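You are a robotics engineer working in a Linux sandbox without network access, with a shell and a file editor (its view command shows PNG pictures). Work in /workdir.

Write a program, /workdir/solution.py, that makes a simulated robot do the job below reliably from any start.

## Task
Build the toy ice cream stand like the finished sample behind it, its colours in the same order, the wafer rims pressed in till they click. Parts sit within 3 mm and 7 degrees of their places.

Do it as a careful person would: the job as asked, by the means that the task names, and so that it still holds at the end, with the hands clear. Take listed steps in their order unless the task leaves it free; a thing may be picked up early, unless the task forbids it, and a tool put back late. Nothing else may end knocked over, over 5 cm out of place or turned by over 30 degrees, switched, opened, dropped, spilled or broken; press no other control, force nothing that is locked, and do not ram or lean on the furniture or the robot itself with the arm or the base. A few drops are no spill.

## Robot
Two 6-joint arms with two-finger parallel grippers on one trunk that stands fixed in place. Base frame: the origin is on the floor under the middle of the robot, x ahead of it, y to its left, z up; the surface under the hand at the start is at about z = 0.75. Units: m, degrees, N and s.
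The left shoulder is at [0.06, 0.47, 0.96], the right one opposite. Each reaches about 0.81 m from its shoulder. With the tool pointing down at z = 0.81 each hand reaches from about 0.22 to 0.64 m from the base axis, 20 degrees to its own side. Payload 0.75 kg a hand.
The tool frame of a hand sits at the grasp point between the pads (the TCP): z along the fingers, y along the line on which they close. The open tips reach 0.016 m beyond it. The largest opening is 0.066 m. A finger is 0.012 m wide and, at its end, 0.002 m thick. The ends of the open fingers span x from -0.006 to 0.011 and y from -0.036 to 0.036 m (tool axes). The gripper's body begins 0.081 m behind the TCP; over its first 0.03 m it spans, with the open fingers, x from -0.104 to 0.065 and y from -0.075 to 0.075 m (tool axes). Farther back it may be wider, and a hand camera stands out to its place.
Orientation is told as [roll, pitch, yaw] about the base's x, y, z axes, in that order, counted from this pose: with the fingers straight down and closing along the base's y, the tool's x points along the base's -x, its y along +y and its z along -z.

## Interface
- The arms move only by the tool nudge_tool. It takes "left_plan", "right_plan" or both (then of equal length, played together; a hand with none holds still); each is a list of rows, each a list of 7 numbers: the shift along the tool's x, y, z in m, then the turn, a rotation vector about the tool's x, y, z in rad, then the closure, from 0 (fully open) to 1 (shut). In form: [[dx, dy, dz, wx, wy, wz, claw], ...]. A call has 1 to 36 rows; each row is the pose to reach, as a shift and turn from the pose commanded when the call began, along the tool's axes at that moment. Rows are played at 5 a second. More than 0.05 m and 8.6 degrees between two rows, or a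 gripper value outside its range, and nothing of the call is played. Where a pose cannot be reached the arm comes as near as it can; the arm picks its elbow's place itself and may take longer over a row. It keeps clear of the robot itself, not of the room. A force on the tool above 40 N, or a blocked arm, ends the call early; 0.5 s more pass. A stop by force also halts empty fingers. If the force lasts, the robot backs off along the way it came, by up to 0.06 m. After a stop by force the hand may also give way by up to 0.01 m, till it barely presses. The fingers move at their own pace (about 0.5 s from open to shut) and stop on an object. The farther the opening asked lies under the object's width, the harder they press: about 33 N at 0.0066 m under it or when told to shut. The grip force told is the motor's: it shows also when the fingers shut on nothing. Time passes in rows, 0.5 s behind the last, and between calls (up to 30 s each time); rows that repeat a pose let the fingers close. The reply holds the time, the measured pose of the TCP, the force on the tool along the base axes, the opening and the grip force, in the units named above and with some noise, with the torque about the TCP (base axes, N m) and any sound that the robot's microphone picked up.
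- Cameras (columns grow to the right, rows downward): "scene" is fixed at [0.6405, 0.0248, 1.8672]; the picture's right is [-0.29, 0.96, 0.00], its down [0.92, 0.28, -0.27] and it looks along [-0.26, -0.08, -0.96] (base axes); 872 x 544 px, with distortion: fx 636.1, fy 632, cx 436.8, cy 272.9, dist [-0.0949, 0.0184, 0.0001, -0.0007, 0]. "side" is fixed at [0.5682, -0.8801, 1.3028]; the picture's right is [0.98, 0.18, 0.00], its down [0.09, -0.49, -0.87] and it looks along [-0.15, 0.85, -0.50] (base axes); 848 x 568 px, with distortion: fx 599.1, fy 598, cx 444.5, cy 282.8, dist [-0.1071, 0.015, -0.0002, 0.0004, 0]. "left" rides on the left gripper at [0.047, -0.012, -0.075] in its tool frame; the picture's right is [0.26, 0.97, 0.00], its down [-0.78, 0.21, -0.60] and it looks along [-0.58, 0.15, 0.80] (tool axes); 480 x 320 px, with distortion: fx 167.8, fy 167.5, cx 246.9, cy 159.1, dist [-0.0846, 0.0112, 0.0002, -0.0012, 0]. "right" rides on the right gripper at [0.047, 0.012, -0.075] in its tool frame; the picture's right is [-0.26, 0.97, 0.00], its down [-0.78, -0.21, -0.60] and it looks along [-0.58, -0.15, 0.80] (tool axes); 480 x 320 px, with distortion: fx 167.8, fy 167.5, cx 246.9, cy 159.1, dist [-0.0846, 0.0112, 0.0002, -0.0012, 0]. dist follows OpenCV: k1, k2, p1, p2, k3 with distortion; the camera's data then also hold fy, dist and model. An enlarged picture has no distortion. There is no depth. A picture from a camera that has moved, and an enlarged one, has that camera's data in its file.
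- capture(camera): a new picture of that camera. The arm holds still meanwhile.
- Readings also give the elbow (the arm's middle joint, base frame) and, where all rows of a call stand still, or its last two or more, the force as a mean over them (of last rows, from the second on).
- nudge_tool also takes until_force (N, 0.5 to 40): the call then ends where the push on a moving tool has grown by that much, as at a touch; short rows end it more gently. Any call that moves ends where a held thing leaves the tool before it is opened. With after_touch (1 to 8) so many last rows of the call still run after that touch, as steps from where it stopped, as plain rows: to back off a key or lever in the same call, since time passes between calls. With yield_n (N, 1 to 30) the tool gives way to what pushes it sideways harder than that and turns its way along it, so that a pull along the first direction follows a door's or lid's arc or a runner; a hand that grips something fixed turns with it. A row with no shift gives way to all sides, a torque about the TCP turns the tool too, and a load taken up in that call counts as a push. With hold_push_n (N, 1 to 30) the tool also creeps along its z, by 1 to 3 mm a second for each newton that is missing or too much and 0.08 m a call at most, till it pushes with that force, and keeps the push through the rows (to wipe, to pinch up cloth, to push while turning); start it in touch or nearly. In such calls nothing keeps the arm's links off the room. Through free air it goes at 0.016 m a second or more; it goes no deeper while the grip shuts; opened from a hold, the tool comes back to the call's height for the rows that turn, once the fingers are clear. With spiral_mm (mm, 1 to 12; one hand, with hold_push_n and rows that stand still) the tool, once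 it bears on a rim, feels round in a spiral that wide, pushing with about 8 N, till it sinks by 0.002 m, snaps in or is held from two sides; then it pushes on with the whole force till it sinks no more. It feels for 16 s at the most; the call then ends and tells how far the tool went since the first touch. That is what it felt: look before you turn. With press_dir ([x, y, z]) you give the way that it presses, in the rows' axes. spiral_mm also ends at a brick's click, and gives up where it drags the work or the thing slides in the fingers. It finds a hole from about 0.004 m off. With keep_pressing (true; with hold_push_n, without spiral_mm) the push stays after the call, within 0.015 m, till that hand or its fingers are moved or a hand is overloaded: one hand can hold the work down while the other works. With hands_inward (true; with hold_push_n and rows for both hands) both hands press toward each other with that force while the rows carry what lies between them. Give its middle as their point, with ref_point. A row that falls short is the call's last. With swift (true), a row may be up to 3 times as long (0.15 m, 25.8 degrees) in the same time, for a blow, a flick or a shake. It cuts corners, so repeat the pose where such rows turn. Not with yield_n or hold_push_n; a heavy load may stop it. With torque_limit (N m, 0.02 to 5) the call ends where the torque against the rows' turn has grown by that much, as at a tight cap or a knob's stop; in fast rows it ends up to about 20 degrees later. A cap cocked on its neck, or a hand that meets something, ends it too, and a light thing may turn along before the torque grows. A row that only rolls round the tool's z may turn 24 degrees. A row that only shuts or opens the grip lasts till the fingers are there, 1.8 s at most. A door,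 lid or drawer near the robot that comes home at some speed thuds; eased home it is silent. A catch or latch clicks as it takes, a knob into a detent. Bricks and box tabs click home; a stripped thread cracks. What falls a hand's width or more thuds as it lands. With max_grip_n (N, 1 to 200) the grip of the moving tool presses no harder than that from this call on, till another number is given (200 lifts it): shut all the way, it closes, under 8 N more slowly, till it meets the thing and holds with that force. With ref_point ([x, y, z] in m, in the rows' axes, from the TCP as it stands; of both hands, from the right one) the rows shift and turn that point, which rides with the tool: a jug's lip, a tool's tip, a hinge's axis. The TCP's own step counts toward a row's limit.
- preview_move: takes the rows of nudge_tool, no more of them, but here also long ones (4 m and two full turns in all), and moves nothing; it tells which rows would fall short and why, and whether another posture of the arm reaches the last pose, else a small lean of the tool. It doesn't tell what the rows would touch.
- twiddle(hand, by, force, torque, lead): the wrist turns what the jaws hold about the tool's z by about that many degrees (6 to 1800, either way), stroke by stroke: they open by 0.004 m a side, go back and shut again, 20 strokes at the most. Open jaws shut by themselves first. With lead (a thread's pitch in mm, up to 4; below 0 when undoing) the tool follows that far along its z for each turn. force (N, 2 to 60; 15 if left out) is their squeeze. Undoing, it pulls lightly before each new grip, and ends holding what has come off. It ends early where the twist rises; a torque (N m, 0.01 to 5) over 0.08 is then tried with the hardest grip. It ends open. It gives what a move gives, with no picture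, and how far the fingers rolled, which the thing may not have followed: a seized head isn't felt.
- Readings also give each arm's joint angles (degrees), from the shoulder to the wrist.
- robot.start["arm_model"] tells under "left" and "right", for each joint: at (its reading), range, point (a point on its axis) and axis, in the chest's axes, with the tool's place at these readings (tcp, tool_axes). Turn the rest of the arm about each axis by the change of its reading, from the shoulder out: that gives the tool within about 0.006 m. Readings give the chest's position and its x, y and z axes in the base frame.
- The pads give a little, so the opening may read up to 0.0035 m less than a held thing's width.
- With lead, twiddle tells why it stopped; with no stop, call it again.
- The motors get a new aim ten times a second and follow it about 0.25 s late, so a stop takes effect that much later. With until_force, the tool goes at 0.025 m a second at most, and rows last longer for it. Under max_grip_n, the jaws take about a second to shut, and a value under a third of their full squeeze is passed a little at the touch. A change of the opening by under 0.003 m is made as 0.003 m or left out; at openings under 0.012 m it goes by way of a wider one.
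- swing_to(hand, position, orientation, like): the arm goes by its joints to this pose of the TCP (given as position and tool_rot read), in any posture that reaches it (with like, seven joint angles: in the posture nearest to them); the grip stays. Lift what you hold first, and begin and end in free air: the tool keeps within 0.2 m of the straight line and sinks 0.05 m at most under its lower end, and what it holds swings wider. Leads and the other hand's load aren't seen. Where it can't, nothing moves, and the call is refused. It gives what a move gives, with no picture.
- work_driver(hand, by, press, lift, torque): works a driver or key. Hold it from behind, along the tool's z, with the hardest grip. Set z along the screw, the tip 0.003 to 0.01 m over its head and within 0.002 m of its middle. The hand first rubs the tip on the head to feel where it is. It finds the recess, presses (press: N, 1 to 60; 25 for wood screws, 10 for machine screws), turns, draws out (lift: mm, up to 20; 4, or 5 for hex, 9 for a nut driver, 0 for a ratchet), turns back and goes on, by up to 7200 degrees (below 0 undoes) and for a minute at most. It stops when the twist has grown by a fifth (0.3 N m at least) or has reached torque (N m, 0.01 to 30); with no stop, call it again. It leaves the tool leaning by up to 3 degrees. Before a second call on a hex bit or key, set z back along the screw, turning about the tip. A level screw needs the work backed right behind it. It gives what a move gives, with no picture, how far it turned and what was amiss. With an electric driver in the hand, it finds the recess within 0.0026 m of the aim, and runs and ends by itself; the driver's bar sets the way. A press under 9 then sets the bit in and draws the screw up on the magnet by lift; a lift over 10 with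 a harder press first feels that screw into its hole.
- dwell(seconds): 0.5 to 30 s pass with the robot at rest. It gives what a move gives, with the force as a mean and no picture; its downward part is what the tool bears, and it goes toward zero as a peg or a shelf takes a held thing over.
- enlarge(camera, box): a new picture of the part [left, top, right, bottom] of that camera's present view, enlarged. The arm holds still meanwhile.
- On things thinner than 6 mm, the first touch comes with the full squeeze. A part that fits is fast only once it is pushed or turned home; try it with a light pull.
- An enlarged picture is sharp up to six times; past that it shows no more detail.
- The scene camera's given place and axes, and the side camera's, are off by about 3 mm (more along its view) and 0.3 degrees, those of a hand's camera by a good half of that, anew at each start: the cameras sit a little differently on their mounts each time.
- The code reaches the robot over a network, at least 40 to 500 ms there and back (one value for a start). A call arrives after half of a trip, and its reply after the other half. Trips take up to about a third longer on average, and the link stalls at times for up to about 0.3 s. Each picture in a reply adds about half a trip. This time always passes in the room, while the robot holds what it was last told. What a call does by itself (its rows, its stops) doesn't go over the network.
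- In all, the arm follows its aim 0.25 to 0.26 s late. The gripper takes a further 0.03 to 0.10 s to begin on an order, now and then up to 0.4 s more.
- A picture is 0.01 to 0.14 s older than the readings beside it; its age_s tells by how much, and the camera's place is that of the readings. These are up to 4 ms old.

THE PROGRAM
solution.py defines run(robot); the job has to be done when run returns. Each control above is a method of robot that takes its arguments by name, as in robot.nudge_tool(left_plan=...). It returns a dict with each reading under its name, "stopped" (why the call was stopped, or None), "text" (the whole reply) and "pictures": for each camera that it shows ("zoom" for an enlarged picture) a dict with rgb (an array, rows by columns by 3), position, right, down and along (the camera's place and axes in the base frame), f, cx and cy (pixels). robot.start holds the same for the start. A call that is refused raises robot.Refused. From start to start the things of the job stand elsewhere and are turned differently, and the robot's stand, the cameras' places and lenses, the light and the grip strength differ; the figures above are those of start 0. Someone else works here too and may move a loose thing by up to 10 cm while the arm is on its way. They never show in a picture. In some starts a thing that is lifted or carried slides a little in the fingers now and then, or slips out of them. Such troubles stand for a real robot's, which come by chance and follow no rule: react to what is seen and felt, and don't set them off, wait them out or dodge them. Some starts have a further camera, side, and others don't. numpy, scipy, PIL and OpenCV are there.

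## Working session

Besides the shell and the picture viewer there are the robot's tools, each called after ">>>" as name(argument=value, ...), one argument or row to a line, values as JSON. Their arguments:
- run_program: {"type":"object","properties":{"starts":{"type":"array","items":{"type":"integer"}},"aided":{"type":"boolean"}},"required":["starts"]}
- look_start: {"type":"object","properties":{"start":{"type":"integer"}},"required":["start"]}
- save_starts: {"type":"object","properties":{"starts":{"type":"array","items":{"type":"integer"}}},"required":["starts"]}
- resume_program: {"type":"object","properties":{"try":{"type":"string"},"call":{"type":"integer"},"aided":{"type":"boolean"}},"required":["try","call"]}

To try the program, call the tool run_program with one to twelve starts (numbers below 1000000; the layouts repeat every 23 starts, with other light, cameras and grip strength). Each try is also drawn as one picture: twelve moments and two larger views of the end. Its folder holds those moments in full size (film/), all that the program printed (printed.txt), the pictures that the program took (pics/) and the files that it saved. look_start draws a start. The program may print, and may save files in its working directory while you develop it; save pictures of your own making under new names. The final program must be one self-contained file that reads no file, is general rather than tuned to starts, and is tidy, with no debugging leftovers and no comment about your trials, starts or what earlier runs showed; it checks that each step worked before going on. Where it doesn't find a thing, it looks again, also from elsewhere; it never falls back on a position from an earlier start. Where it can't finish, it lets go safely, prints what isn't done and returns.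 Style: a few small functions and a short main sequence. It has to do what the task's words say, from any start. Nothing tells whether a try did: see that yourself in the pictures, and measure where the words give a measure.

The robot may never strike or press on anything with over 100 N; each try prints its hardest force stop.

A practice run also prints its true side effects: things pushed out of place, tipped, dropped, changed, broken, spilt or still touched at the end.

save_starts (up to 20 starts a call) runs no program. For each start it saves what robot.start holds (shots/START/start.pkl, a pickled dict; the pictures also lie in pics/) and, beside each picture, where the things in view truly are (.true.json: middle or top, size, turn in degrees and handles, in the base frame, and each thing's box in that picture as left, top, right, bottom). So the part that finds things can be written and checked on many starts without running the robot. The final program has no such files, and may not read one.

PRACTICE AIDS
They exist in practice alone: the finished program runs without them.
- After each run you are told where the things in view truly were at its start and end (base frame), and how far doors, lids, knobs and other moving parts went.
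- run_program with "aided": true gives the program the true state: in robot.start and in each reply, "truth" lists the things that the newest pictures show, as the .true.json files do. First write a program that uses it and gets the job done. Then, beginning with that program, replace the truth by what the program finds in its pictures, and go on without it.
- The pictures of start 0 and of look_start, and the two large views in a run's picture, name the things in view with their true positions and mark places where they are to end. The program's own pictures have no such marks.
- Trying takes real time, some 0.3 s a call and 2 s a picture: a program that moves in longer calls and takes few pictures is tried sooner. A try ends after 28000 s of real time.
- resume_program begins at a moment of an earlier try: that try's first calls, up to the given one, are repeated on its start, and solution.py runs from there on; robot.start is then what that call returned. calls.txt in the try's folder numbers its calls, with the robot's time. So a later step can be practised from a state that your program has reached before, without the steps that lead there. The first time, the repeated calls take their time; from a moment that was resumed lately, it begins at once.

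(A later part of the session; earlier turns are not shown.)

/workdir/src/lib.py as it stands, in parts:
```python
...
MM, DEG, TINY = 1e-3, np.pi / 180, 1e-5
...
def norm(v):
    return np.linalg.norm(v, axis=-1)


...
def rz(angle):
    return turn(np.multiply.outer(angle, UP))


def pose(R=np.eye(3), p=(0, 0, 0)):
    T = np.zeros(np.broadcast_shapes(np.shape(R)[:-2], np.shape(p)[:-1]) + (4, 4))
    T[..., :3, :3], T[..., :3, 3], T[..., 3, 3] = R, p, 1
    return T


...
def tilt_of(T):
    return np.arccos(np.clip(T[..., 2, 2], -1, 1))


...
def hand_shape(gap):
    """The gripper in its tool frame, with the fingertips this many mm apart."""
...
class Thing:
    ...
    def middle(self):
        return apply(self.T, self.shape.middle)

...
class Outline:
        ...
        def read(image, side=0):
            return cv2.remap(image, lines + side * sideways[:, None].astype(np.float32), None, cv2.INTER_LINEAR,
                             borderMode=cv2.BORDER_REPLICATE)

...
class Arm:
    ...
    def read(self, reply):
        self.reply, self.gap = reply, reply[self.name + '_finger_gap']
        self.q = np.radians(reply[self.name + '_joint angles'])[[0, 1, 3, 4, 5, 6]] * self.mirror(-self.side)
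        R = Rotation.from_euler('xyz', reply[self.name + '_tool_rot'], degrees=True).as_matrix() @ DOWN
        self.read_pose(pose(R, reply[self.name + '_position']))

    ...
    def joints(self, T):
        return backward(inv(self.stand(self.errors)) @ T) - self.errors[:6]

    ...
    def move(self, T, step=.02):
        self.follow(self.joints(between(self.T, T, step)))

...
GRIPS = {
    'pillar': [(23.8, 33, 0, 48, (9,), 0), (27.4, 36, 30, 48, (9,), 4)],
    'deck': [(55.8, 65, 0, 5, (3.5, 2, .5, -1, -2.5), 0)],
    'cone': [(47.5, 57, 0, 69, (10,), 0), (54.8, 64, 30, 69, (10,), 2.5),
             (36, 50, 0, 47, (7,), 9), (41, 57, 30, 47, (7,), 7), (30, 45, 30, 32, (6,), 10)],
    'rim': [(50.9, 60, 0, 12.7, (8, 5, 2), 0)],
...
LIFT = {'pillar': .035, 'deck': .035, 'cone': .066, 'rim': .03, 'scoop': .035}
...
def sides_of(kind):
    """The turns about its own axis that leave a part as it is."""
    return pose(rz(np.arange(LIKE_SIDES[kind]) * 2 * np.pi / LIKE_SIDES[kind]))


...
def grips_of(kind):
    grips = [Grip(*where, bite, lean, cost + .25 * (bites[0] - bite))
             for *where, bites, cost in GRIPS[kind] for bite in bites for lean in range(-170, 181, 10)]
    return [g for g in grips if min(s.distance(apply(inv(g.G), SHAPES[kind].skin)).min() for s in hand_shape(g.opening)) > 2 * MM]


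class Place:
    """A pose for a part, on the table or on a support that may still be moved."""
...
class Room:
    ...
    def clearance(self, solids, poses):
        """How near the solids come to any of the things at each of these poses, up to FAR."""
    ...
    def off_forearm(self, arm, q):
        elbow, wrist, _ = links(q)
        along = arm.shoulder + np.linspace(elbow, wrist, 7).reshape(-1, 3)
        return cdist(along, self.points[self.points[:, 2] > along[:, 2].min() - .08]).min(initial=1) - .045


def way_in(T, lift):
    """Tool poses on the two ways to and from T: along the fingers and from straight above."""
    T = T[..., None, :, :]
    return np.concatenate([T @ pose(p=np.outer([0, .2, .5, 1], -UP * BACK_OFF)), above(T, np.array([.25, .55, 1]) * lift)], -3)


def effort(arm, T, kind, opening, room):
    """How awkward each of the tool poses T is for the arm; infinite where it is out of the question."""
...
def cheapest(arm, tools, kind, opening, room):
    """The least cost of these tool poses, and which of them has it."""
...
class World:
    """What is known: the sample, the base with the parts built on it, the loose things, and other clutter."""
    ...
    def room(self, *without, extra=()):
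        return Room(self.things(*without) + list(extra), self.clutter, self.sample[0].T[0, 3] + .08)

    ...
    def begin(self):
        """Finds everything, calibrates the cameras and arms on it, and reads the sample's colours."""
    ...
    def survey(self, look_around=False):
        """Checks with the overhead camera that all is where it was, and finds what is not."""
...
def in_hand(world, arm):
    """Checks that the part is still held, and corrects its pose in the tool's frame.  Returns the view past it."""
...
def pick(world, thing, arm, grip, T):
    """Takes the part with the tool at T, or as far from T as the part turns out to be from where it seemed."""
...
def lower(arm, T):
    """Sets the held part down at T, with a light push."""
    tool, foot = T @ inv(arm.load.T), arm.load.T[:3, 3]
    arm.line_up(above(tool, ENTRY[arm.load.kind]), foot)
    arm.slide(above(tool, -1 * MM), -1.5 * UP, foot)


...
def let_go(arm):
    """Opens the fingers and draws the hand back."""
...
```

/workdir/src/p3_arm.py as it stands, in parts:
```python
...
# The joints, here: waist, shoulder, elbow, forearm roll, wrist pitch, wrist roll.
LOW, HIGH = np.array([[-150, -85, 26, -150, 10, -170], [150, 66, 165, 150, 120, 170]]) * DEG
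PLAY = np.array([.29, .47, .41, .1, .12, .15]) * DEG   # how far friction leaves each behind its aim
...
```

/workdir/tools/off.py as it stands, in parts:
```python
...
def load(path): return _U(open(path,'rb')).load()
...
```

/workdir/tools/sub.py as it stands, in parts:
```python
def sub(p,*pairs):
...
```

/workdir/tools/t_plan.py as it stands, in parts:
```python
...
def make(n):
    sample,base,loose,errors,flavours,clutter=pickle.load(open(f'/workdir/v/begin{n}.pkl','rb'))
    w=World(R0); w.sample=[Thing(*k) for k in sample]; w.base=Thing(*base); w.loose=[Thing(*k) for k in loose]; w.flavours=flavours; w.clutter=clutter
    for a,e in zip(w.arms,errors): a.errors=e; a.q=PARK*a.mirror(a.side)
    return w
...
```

```bash
cd /workdir && python - <<'E'
import cv2,glob,numpy as np
ims=[]
for n in (3,5,7,10,11,12,16,18,19,20):
    im=cv2.imread(f'shots/{n}/pics/000_scene.png'); 
    import json
    j=json.load(open(f'shots/{n}/pics/000_scene.json'))
    R=np.c_[j['right'],j['down'],j['along']]; p=np.array(j['position'])
    # rectify on table plane
    X,Y=np.meshgrid(np.linspace(.17,.80,315),np.linspace(-.42,.48,450),indexing='ij')
    P=np.stack([X,Y,np.full_like(X,.77)],-1)
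    px,_=cv2.projectPoints(((P.reshape(-1,3)-p)@R),np.zeros(3),np.zeros(3),np.array([[j['f'],0,j['cx']],[0,j.get('fy',j['f']),j['cy']],[0,0,1]]),np.array(j['dist']))
    o=cv2.remap(im,px.reshape(315,450,2).astype(np.float32),None,cv2.INTER_CUBIC)
    cv2.putText(o,str(n),(5,25),0,.9,(0,0,255),2); ims.append(o)
ims+= [np.zeros_like(ims[0])]*2
cv2.imwrite('v/a.png',np.vstack([np.hstack(ims[i:i+4]) for i in (0,4,8)]))
E
```

```text
(no output)
```

View /workdir/v/a.png

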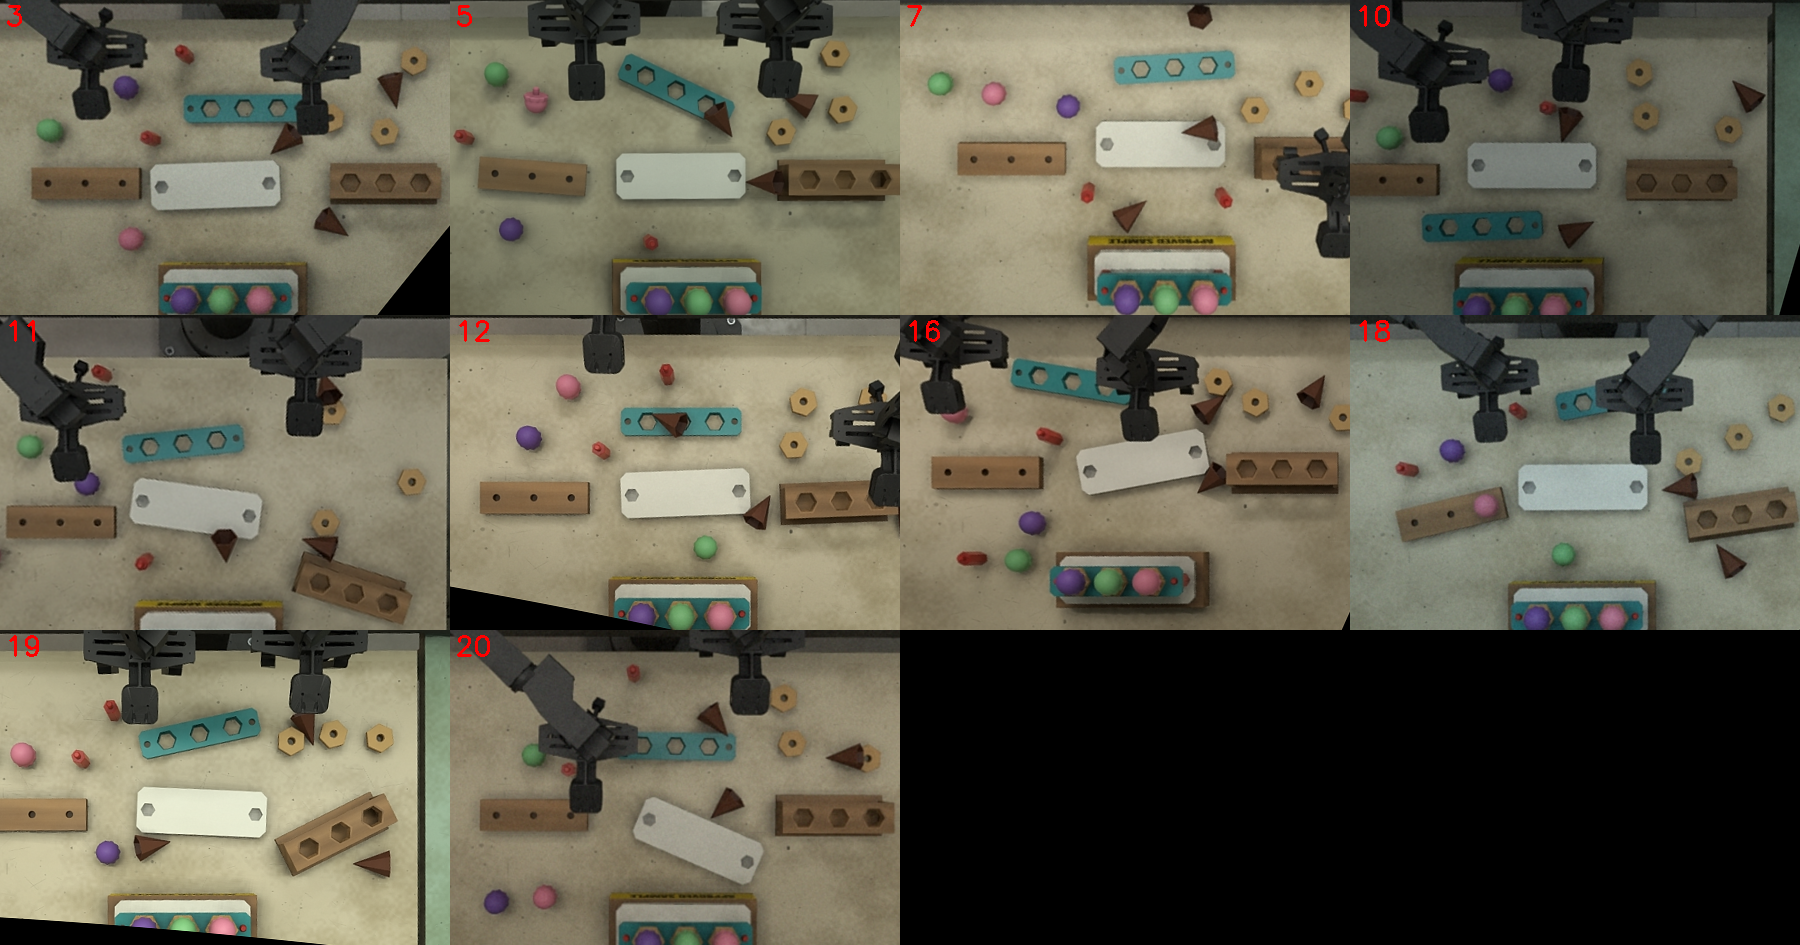

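```bash
cd /workdir && cat tools/off.py tools/sub.py tools/build.py && python - <<'E'
import sys; sys.path.insert(0,'tools')
from sub import sub
sub('src/p3_arm.py',("np.array([[-150, -85, 26, -150, 10, -170], [150, 66, 165, 150, 120, 170]])","np.array([[-150, -85, 20, -150, 7, -170], [150, 68.5, 165, 150, 120, 170]])"))
E
python tools/build.py x; export OMP_NUM_THREADS=1 OPENBLAS_NUM_THREADS=1; time python tools/t_plan.py 3 5 7 10 11 12 16 18 19 20
```

```text
"""offline helpers: exec lib+hooks, load states and pictures of a run"""
import sys,glob,json,os,re
import numpy as np,cv2
os.system('python /workdir/tools/build.py')
exec(open('/workdir/src/lib.py').read()); 
_src=open('/workdir/dev/hooks.py').read()
import pickle
np.set_printoptions(precision=1,suppress=True,linewidth=200)
class _S: pass
SPY=_S()
class _U(pickle.Unpickler):
    def persistent_load(s,p): return SPY if p[0]=='spy' else globals()[p[1]] if p[0]=='cls' else SHAPES[p[1]]
def _vs(s,d): s.__dict__.update(d); s.rgb=s.rgb.astype(np.float32)
View.__setstate__=_vs
def load(path): return _U(open(path,'rb')).load()
def pics(run):
    calls=[int(l.split()[0]) for l in open(run+'/calls.txt') if l.split()[-1] in('capture','enlarge')]
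    fs=sorted(glob.glob(run+'/pics/*.png'),key=lambda f:int(os.path.basename(f).split('_')[0]))[4:]
    fs=[f for f in fs if not os.path.basename(f).startswith('000')]
    return dict(zip(calls,fs))
def picture(f):
    d=json.load(open(f[:-3]+'json')); d['rgb']=cv2.imread(f)[...,::-1]; return d
def sub(p,*pairs):
    p='/workdir/'+p; s=open(p).read()
    for a,b in pairs:
        if isinstance(a,tuple):
            i=s.index(a[0]); j=s.index(a[1],i) if a[1] else len(s); s=s[:i]+b+s[j:]
        else:
            assert a in s,(p,a); s=s.replace(a,b)
    open(p,'w').write(s)
import glob,sys
src=''.join(open(f).read() for f in sorted(glob.glob('/workdir/src/p[0-9]_*.py')))
open('/workdir/src/lib.py','w').write(src)
if len(sys.argv)>1:
    open('/workdir/solution.py','w').write(src+''.join(open(f).read() for f in sys.argv[2:]))
3: 13 29s piR piL deL coL>t(w30 21/1) coL(w55 16/5) coL coL riL riL riL scR scR scR
5: 14 29s piR(w27 6/3) piR>t piL coL>t deL coL coL coL riL riL riL scR(w47 3/11) scR scR
7: 13 67s coL>t piR piL deL coL>t(w41 5/2) coL coL riL riL scR>t scR scL STUCK [('cone', [1])] [array([200., 178., 785.])]
10: 3 7s piL piR STUCK [('deck', [0])] [array([ 631., -151.,  755.])]
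11: 8 28s piL(w27 3/2) piR deR coL riL>t riL scR STUCK [('cone', [0, 1])] [array([638.,  34., 770.]), array([627., 221., 761.])]
12: 13 46s scL>t piR piL coL>t deL coL>t(w30 4/1) coL coR riL riL scR scL STUCK [('cone', [-1])] [array([559., 207., 761.])]
16: 10 48s piL piR deL coL(w55 2/9) coL riL riL scR scR STUCK [('cone', [-1])] [array([507., 196., 761.])]
18: 15 57s piL piR deL coL>t(w30 26/1) coL>t coR coL coL riL riL riL scR>t scR scL STUCK [('scoop', [0])] [array([650.,   8., 776.])]
19: 10 21s piL piR deR coL coL riL riL scR scR STUCK [('cone', [1])] [array([598., -98., 761.])]
20: 4 5s piR piL coL>t STUCK [('deck', [0])] [array([394.,  39., 755.])]
real	2m50.216s
user	5m25.647s
sys	0m4.581s
```

```bash
cd /workdir && cat > tools/t_why.py <<'E'
exec(open('/workdir/tools/t_plan.py').read().split("def one")[0])
def why(n,kind,xy):
    w=make(n); thing=min([t for t in w.loose if t.kind==kind],key=lambda t:norm(t.middle[:2]*1000-xy)); room=w.room(thing)
    print(n,kind,thing.middle*1000,'tilt %.0f'%(tilt_of(thing.T)/DEG),'axis',thing.T[:3,2],'base',w.base.middle*1000,'plinth',w.sample[0].middle*1000)
    out=[]
    for arm in w.arms:
        for g in grips_of(kind):
            T=thing.T@sides_of(kind)@g.G; e=effort(arm,T,kind,g.opening,room)
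            for i in np.flatnonzero(e<np.inf):
                cl=room.clearance(hand_shape(g.opening),way_in(T[i],LIFT[kind]))
                out.append((cl.min()*1000,room.off_forearm(arm,arm.joints(T[i]))*1000,e[i],arm.name,g.width*1000,np.arccos(-T[i][2,2])/DEG,cl*1000))
    out.sort(key=lambda o:-o[0]); print('  reachable',len(out))
    for o in out[:3]: print('   clear %.1f fore %.0f eff %.1f %s w%.0f tool %.0f'%o[:6],o[6])
for a in [(7,'cone',(200,178)),(10,'deck',(631,-151)),(11,'cone',(638,34)),(11,'cone',(627,221)),(12,'cone',(559,207)),(16,'cone',(507,196)),(18,'scoop',(650,8)),(19,'cone',(598,-98)),(3,'cone',(623,261))]: why(*a)
E
export OMP_NUM_THREADS=1 OPENBLAS_NUM_THREADS=1; python tools/t_why.py
```

```text
7 cone [199.9 177.6 785. ] tilt 180 axis [ 0.  0. -1.] base [457.7  96.8 757.8] plinth [702.8  96.9 775.2]
  reachable 23
   clear 9.5 fore 308 eff 1.1 left w30 tool 40 [17.7 20.9 26.5 30.  13.1  9.5 17.1]
   clear 8.5 fore 339 eff 0.6 left w30 tool 30 [11.6 14.8 20.8 30.  10.4  8.5 17.6]
   clear 8.3 fore 344 eff 0.6 left w30 tool 30 [11.6 14.8 21.2 23.4 10.8  8.3 17.6]
10 deck [ 630.6 -150.6  754.9] tilt 0 axis [ 0. -0.  1.] base [505.2 -48.  757.9] plinth [750.6 -48.3 775.2]
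  reachable 0
11 cone [638.4  34.4 769.7] tilt 56 axis [-0.8 -0.   0.6] base [555.7 -24.5 757.9] plinth [799.4   3.8 775.1]
  reachable 16
   clear -5.1 fore 118 eff 5.1 left w48 tool 64 [-5.1  4.  10.4 16.8  3.  15.6 30. ]
   clear -7.5 fore 106 eff 4.5 right w48 tool 59 [-7.5 -3.2  4.5 14.8  5.2 17.9 30. ]
   clear -7.5 fore 183 eff 3.8 left w48 tool 57 [-7.5 -2.5  5.7 16.1  7.2 20.4 30. ]
11 cone [626.9 220.6 761.4] tilt 72 axis [0.3 0.9 0.3] base [555.7 -24.5 757.9] plinth [799.4   3.8 775.1]
  reachable 0
12 cone [558.5 206.8 761.3] tilt 72 axis [ 0.8 -0.5  0.3] base [527.1  51.8 757.8] plinth [751.9  47.9 775.2]
  reachable 13
   clear -4.0 fore 182 eff 0.2 left w55 tool 18 [-4.   1.1  5.1 14.3  7.3 13.8 26.1]
   clear -4.9 fore 151 eff 0.0 left w55 tool 8 [-4.9  6.  13.9 20.8 11.3 16.3 25. ]
   clear -7.9 fore 136 eff 0.6 left w41 tool 2 [-7.9 -1.1  3.5 12.8 -0.2  5.5 12.4]
16 cone [506.6 195.8 761.3] tilt 71 axis [-0.6  0.8  0.3] base [464.9  62.9 757.8] plinth [701.1  47.9 775.2]
  reachable 39
   clear -3.7 fore 175 eff 0.1 left w30 tool 11 [-3.7 -2.   4.1 12.9  3.7 12.1 26.6]
   clear -4.1 fore 115 eff 0.3 left w55 tool 19 [-4.1 -3.8 -2.1  3.9 -4.1 -4.1 10.4]
   clear -4.2 fore 179 eff 0.1 left w30 tool 11 [-4.2 -1.7  4.2 12.9  3.5 12.4 25.2]
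18 scoop [649.7   8.4 775.8] tilt 0 axis [-0.  0.  1.] base [514.3  46.5 757.8] plinth [759.2  47.7 775.1]
  reachable 0
19 cone [597.9 -98.5 761.5] tilt 72 axis [ 0.2 -0.9  0.3] base [531.9  -3.  757.9] plinth [751.4 -41.4 775.2]
  reachable 0
3 cone [623.2 260.8 761.6] tilt 72 axis [-0.5 -0.8  0.3] base [540.   19.4 757.8] plinth [751.3  58.9 775.2]
  reachable 23
   clear 0.0 fore 115 eff 2.6 left w30 tool 12 [ 0.   3.1  7.6 17.6  5.4 13.7 26.8]
   clear -0.5 fore 114 eff 2.9 left w30 tool 12 [-0.5  3.1  7.6 17.6  6.4 13.7 26.3]
   clear -4.5 fore 120 eff 1.6 left w30 tool 22 [-4.5 -1.9  2.1 10.2  1.2  8.9 24.6]
```

```bash
cd /workdir && cat > dev/x4.py <<'E'
def experiment(robot):
    world=World(robot); world.begin()
    for width in (41,30,36,18):
        if width==18:
            GRIPS['cone'].append((18,34,30,20,(5,),0)); grips_of.cache_clear()
        world.survey()
        opts=[]
        for thing in [t for t in world.loose if t.kind=='cone']:
            room=world.room(thing)
            for arm in world.arms:
                for g in grips_of('cone'):
                    if round(g.width*1000)==width:
                        T=thing.T@sides_of('cone')@g.G; c,i=cheapest(arm,T,'cone',g.opening,room)
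                        if c<np.inf: opts.append((c,thing,arm,g,T[i]))
        if not opts: print('none for',width); continue
        c,thing,arm,g,T=min(opts,key=lambda o:o[0]); print('COST',c)
        home=Place(None,thing.T.copy())
        try:
            pick(world,thing,arm,g,T)
            for k in range(2):
                arm.read(robot.dwell(seconds=10)); in_hand(world,arm)
            arm.move(arm.T@pose(rz(20*DEG))); arm.move(arm.T@pose(rz(-20*DEG))); in_hand(world,arm)
            lower(arm,home.T); 
        except Failed as e: print('Trying',e)
        let_go(arm)
E
python tools/build.py x dev/hooks.py dev/x4.py
```

```text
(no output)
```

>>> run_program(
  starts=[0,20],
  aided=true,
)

```text
start 0: the program ran to its end; ended at 311 s after 144 calls; force stops 0; side effects: none; picture: runs/028_start0/film.png
truly, at the start (base frame, m): stand base middle [0.456, 0.017, 0.758], turned -91.0 degrees; cone deck middle [0.304, 0.002, 0.755], turned -100.0 degrees; stand pillar middle [0.29, -0.254, 0.79], turned -143.0 degrees; stand pillar middle [0.566, -0.04, 0.79], turned 23.0 degrees; wafer cone middle [0.455, 0.173, 0.762], turned -136.0 degrees; ice cream scoop middle [0.624, -0.232, 0.776], turned 83.0 degrees; wafer cone middle [0.317, 0.335, 0.762], turned -141.0 degrees; ice cream scoop middle [0.385, -0.234, 0.776], turned 8.0 degrees; wafer cone middle [0.417, 0.389, 0.762], turned -21.0 degrees; ice cream scoop middle [0.598, -0.411, 0.776], turned -85.0 degrees; wafer rim middle [0.376, 0.404, 0.758], turned -98.0 degrees; wafer rim middle [0.381, 0.318, 0.758], turned -85.0 degrees; wafer rim middle [0.348, 0.232, 0.758], turned -69.0 degrees; wooden cone stand middle [0.491, 0.316, 0.783], turned -91.0 degrees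; peg board middle [0.487, -0.3, 0.759], turned -90.0 degrees
truly, at the end (base frame, m): stand base middle [0.456, 0.017, 0.758], turned -91.0 degrees; cone deck middle [0.304, 0.002, 0.755], turned -100.0 degrees; stand pillar middle [0.29, -0.254, 0.79], turned -143.0 degrees; stand pillar middle [0.566, -0.04, 0.79], turned 23.0 degrees; wafer cone middle [0.455, 0.173, 0.762], turned -136.0 degrees; ice cream scoop middle [0.624, -0.232, 0.776], turned 83.0 degrees; wafer cone middle [0.317, 0.342, 0.762], turned -139.0 degrees; ice cream scoop middle [0.385, -0.234, 0.776], turned 8.0 degrees; wafer cone middle [0.417, 0.389, 0.762], turned -21.0 degrees; ice cream scoop middle [0.598, -0.411, 0.776], turned -85.0 degrees; wafer rim middle [0.376, 0.404, 0.758], turned -98.0 degrees; wafer rim middle [0.382, 0.318, 0.758], turned -85.0 degrees; wafer rim middle [0.348, 0.232, 0.758], turned -69.0 degrees; wooden cone stand middle [0.491, 0.316, 0.783], turned -91.0 degrees; crocodile tail middle [0.274, -0.65, 0.77], turned -94.0 degrees; crocodile back middle [0.377, -0.64, 0.768], turned -88.0 degrees

END calls 144 clock 310.9 cpu 52

start 20: the program ran to its end; ended at 393 s after 184 calls; force stops 0; side effects: none; picture: runs/028_start20/film.png
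truly, at the start (base frame, m): stand base middle [0.588, 0.083, 0.758], turned -113.0 degrees; cone deck middle [0.396, 0.037, 0.755], turned -91.0 degrees; stand pillar middle [0.253, -0.049, 0.79], turned 67.0 degrees; stand pillar middle [0.444, -0.175, 0.79], turned 113.0 degrees; wafer cone middle [0.521, 0.133, 0.762], turned 73.0 degrees; ice cream scoop middle [0.701, -0.226, 0.776], turned 9.0 degrees; wafer cone middle [0.35, 0.121, 0.768], turned 115.0 degrees; ice cream scoop middle [0.416, -0.249, 0.776], turned 81.0 degrees; wafer cone middle [0.418, 0.373, 0.771], turned 1.0 degrees; ice cream scoop middle [0.711, -0.323, 0.776], turned 119.0 degrees; wafer rim middle [0.421, 0.425, 0.758], turned -65.0 degrees; wafer rim middle [0.298, 0.255, 0.758], turned -63.0 degrees; wafer rim middle [0.391, 0.273, 0.758], turned -83.0 degrees; peg board middle [0.537, -0.25, 0.759], turned -90.0 degrees; approved sample middle [0.752, 0.05, 0.846], turned -90.0 degrees
truly, at the end (base frame, m): stand base middle [0.588, 0.082, 0.758], turned -113.0 degrees; cone deck middle [0.396, 0.037, 0.755], turned -91.0 degrees; stand pillar middle [0.253, -0.049, 0.79], turned 67.0 degrees; stand pillar middle [0.444, -0.175, 0.79], turned 113.0 degrees; wafer cone middle [0.527, 0.135, 0.762], turned 73.0 degrees; ice cream scoop middle [0.701, -0.226, 0.776], turned 9.0 degrees; wafer cone middle [0.35, 0.121, 0.768], turned 115.0 degrees; ice cream scoop middle [0.416, -0.249, 0.776], turned 81.0 degrees; wafer cone middle [0.421, 0.373, 0.77], turned 1.0 degrees; ice cream scoop middle [0.711, -0.323, 0.776], turned 119.0 degrees; wafer rim middle [0.42, 0.43, 0.758], turned -65.0 degrees; wafer rim middle [0.298, 0.255, 0.758], turned -63.0 degrees; wafer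 rim middle [0.391, 0.273, 0.758], turned -83.0 degrees; wooden cone stand middle [0.537, 0.35, 0.783], turned -90.0 degrees; crocodile tail middle [0.324, -0.6, 0.77], turned -94.0 degrees; crocodile back middle [0.427, -0.59, 0.768], turned -88.0 degrees

END calls 184 clock 393.2 cpu 58
```

```bash
cd /workdir && for s in 0 20; do grep -v "survey\|shares\|TRUE\|  at \| at \[" runs/028_start$s/log.txt | cut -c1-190; done
```

```text
begin errors:
COST 6.617202843078937
#64 t=106 cpu=46 PICK cone brown [318.7 332.8 761.8] tilt 72 left w 41.0 lean 80 tool 8 q [-25.   15.2 135.2 -15.4  26.4  69.3]
   #69 refit cone [-0.  -0.   0.1][-0.  -0.1  0. ] share 1.00   ERR[ 0.7  0.4 -0.1] -0.5 -
   #71 refit cone [-0.   0.  -0.1][ 0.  -0.1  0. ] share 1.00   ERR[ 0.7  0.4 -0.2] -0.5 -
   #77 in_hand gap 39.7/41.0 [-1.4  0.1  1.2][-0.8  1.4 -0.5] share 0.95  ERR[ 1.3 -1.8 -1.2] 1.8 - !!
   #79 in_hand gap 39.6/41.0 [-0.  -0.  -0.1][0. 0. 0.] share 0.95  ERR[ 1.  -1.5 -1.2] 1.7 -
   #81 in_hand gap 39.5/41.0 [-0.1  0.  -0. ][-0. -0. -0.] share 0.94  ERR[ 0.9 -0.9 -1.1] 1.6 -
   #84 in_hand gap 39.5/41.0 [ 0. -0. -0.][0.2 0.  0. ] share 0.92  ERR[ 1.  -1.2 -1.3] 1.4 -
   #84 lower q [-24.6   3.1 132.8 -10.8  39.5  64.7] tool 9
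COST 1.5372034596248823
#93 t=199 cpu=48 PICK cone brown [320.4 337.3 760.7] tilt 72 left w 30.0 lean -70 tool 2 q [ -26.9   16.9  133.2    3.5   31.8 -130.7]
   #97 refit cone [ 0.2 -0.5  0.8][-0.2  0.6 -0.2] share 1.00   ERR[ 0.8  0.4 -0.5] -0.5 -
   #99 refit cone [ 0.  -0.1 -0. ][ 0.  -0.5  0. ] share 1.00   ERR[ 0.8  0.3 -0.5] -0.6 -
   #104 in_hand gap 29.7/30.0 [-0.9  0.2  0.9][-0.3  0.   0.6] share 0.97  ERR[-0.2  0.2 -1.1] 0.5 -
   #106 in_hand gap 29.6/30.0 [ 0.1 -0.   0.1][0.1 0.  0. ] share 0.97  ERR[-0.4 -0.1 -1.8] 0.2 -
   #108 in_hand gap 29.6/30.0 [ 0.   0.  -0.1][-0.1 -0.1 -0. ] share 0.96  ERR[ 0.3  0.4 -1.7] 0.2 -
   #111 in_hand gap 29.6/30.0 [ 0.1 -0.  -0.1][ 0. -0.  0.] share 0.97  ERR[ 0.2 -0.4 -1.5] -0.4 -
   #111 lower q [ -27.3    5.   129.8    2.6   45.6 -131.1] tool 2
none for 36
COST 0.8111511462678668
#120 t=256 cpu=51 PICK cone brown [319.5 338.4 761.2] tilt 72 left w 18.0 lean 70 tool 2 q [-25.8  16.7 134.4   3.6  30.7  50.1]
   #124 refit cone [ 0.2 -0.2  0.8][-0.   0.1 -0.1] share 0.99   ERR[ 1.  -0.3 -0.1] -0.5 -
   #126 refit cone [ 0.  0. -0.][ 0. -0. -0.] share 0.96   ERR[ 1.  -0.3 -0.1] -0.5 -
   #131 in_hand gap 19.0/18.0 [-1.4  0.2  0.3][-0.4 -0.1  0.5] share 0.88  ERR[ 1.5 -0.3 -0.3] -0.7 -
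   #133 in_hand gap 18.8/18.0 [-0.1  0.1  0. ][-0.   0.2  0.1] share 0.82  ERR[ 1.  -0.3 -1.1] -0.6 -
   #135 in_hand gap 18.6/18.0 [-0.2  0.   0.1][-0.1  0.2  0.2] share 0.86  ERR[ 1.1 -0.3 -0.2] -1.5 -
   #138 in_hand gap 18.6/18.0 [-0.   0.1  0. ][ 0.   0.1 -0. ] share 0.77  ERR[ 1.3 -0.4 -1.3] -0.7 -
   #138 lower q [-25.6   4.5 131.3   2.2  45.4  52.5] tool 1
begin errors:
COST 0.7485638121463806
#64 t=110 cpu=49 PICK cone brown [527.6 129.4 761.3] tilt 72 left w 41.0 lean 70 tool 2 q [ -35.4   53.8   58.8   -0.4   66.9 -169.4]
   #72 refit cone [-0.2 -0.5  1.9][0.4 0.2 0.2] share 0.99   ERR[ 0.1 -0.6  1.5] -0.9 -
   #74 refit cone [-0.1 -0.1 -0.3][ 0.1 -0.1 -0.1] share 0.90   ERR[ 0.1 -0.7  1.3] -0.9 -
   #83 in_hand gap 38.0/41.0 [-1.6  1.4  2.9][0.1 2.6 1.3] share 1.00  ERR[-0.9 -0.6 -1.4] 2.7 -
   #85 in_hand gap 38.0/41.0 [-0.1 -0.   0.1][-0.1 -0.  -0. ] share 1.00  ERR[-1.1  0.4 -1.1] 2.2 -
   #87 in_hand gap 37.7/41.0 [-0.   0.  -0.1][ 0.1 -0.   0. ] share 1.00  ERR[-1.3 -0.5 -1.1] 2.5 -
   #90 in_hand gap 37.7/41.0 [-0.  0.  0.][ 0.  0. -0.] share 1.00  ERR[-1.3 -0.2 -0.7] 1.9 -
   #90 lower q [ -35.5   49.5   52.2   -0.1   77.5 -169.3] tool 2
COST 0.9063038247738818
#102 t=215 cpu=52 PICK cone brown [425.4 369.6 770.2] tilt 54 left w 30.0 lean 60 tool 6 q [ -17.9   24.7  115.2    8.5   41.3 -116. ]
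   #107 refit cone [-0.1 -0.1  0.3][0.  0.1 0.1] share 0.97   ERR[ 0.6 -0.2 -0.5] 0.3 -
   #109 refit cone [-0.3  0.  -0.1][-0.1  0.4  0.1] share 1.00   ERR[ 0.4 -0.1 -0.5] 0.4 -
   #114 in_hand gap 29.6/30.0 [-2.   0.9  0.5][0.3 1.3 0.3] share 0.98  ERR[-0.5  0.9 -0.8] 1.5 -
   #116 in_hand gap 29.6/30.0 [-0.  0. -0.][ 0.1  0.4 -0. ] share 1.00  ERR[-0.3  1.4 -1.3] 1.0 -
   #118 in_hand gap 29.6/30.0 [-0.1 -0.  -0. ][0.  0.3 0.1] share 1.00  ERR[-0.3  0.9 -0.7] 1.3 -
   #121 in_hand gap 29.6/30.0 [ 0.  0. -0.][0.1 0.2 0. ] share 1.00  ERR[-1.   0.8 -0.8] 1.6 -
   #121 lower q [ -17.8   16.3  111.4    6.4   53.7 -113.6] tool 6
COST 5.942032536186316
#130 t=274 cpu=54 PICK cone brown [426.3 369.8 768.5] tilt 54 left w 36.0 lean -70 tool 34 q [-26.8  20.1 134.7  85.1  25.6  -3.6]
   #135 refit cone [ 0.1 -0.7  1.8][-0. -0. -0.] share 0.97   ERR[ 0.1 -0.2 -0.7] -1.0 -
   #137 refit cone [-0.  -0.1  0.2][-0.1  0.2  0.1] share 0.95   ERR[ 0.1 -0.3 -0.6] -0.9 -
   #142 in_hand gap 35.9/36.0 [-1.4  0.7  1.1][ 0.4 -0.5 -0.1] share 0.86  ERR[ 0.4 -0.6 -1.1] 0.3 -
   #144 in_hand gap 35.9/36.0 [0. 0. 0.][-0.1 -0.   0. ] share 0.88  ERR[ 0.5 -0.4 -1.5] -0.5 -
   #146 in_hand gap 35.9/36.0 [-0.   0.1  0. ][-0.1  0.   0.3] share 0.91  ERR[ 0.2 -1.1 -1.5] -0.6 -
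   #149 in_hand gap 35.9/36.0 [ 0.  -0.1 -0. ][ 0.1 -0.1 -0.2] share 0.87  ERR[ 0.1 -0.2 -1.4] -0.5 -
   #149 lower q [-26.7   7.2 132.6  58.   30.1  27.2] tool 34
COST 0.7201749702473349
#159 t=337 cpu=58 PICK cone brown [426.4 371.7 769.4] tilt 55 left w 18.0 lean 50 tool 5 q [-13.4  24.8 117.1  -7.6  35.8 -98.7]
   #164 refit cone [-0.  -0.1 -0.1][ 0.3 -0.4 -0.3] share 0.99   ERR[ 0.5 -0.1 -1.6] -0.7 -
   #166 refit cone [-0.2 -0.5  1.1][0.  0.3 0. ] share 1.00   ERR[ 0.3 -0.5 -0.5] -0.7 -
   #171 in_hand gap 21.8/18.0 [-0.5  0.4 -0.3][ 0.7  0.9 -0.1] share 1.00  ERR[-0.2  0.2 -0.6] -0.1 -
   #173 in_hand gap 21.6/18.0 [-0.2  0.1 -0. ][-0.1  0.6  0.2] share 1.00  ERR[-1.   0.5 -1. ] -0.4 -
   #175 in_hand gap 21.3/18.0 [ 0.   0.1 -0.1][-0.3 -0.3  0.3] share 0.97  ERR[-1.  -0.1 -0.6] -0.6 -
   #178 in_hand gap 21.3/18.0 [-0.1  0.1  0. ][0.1 0.  0. ] share 1.00  ERR[-1.   0.3 -0.8] -0.7 -
   #178 lower q [ -14.2   15.7  114.    -5.1   47.4 -102.4] tool 5
```

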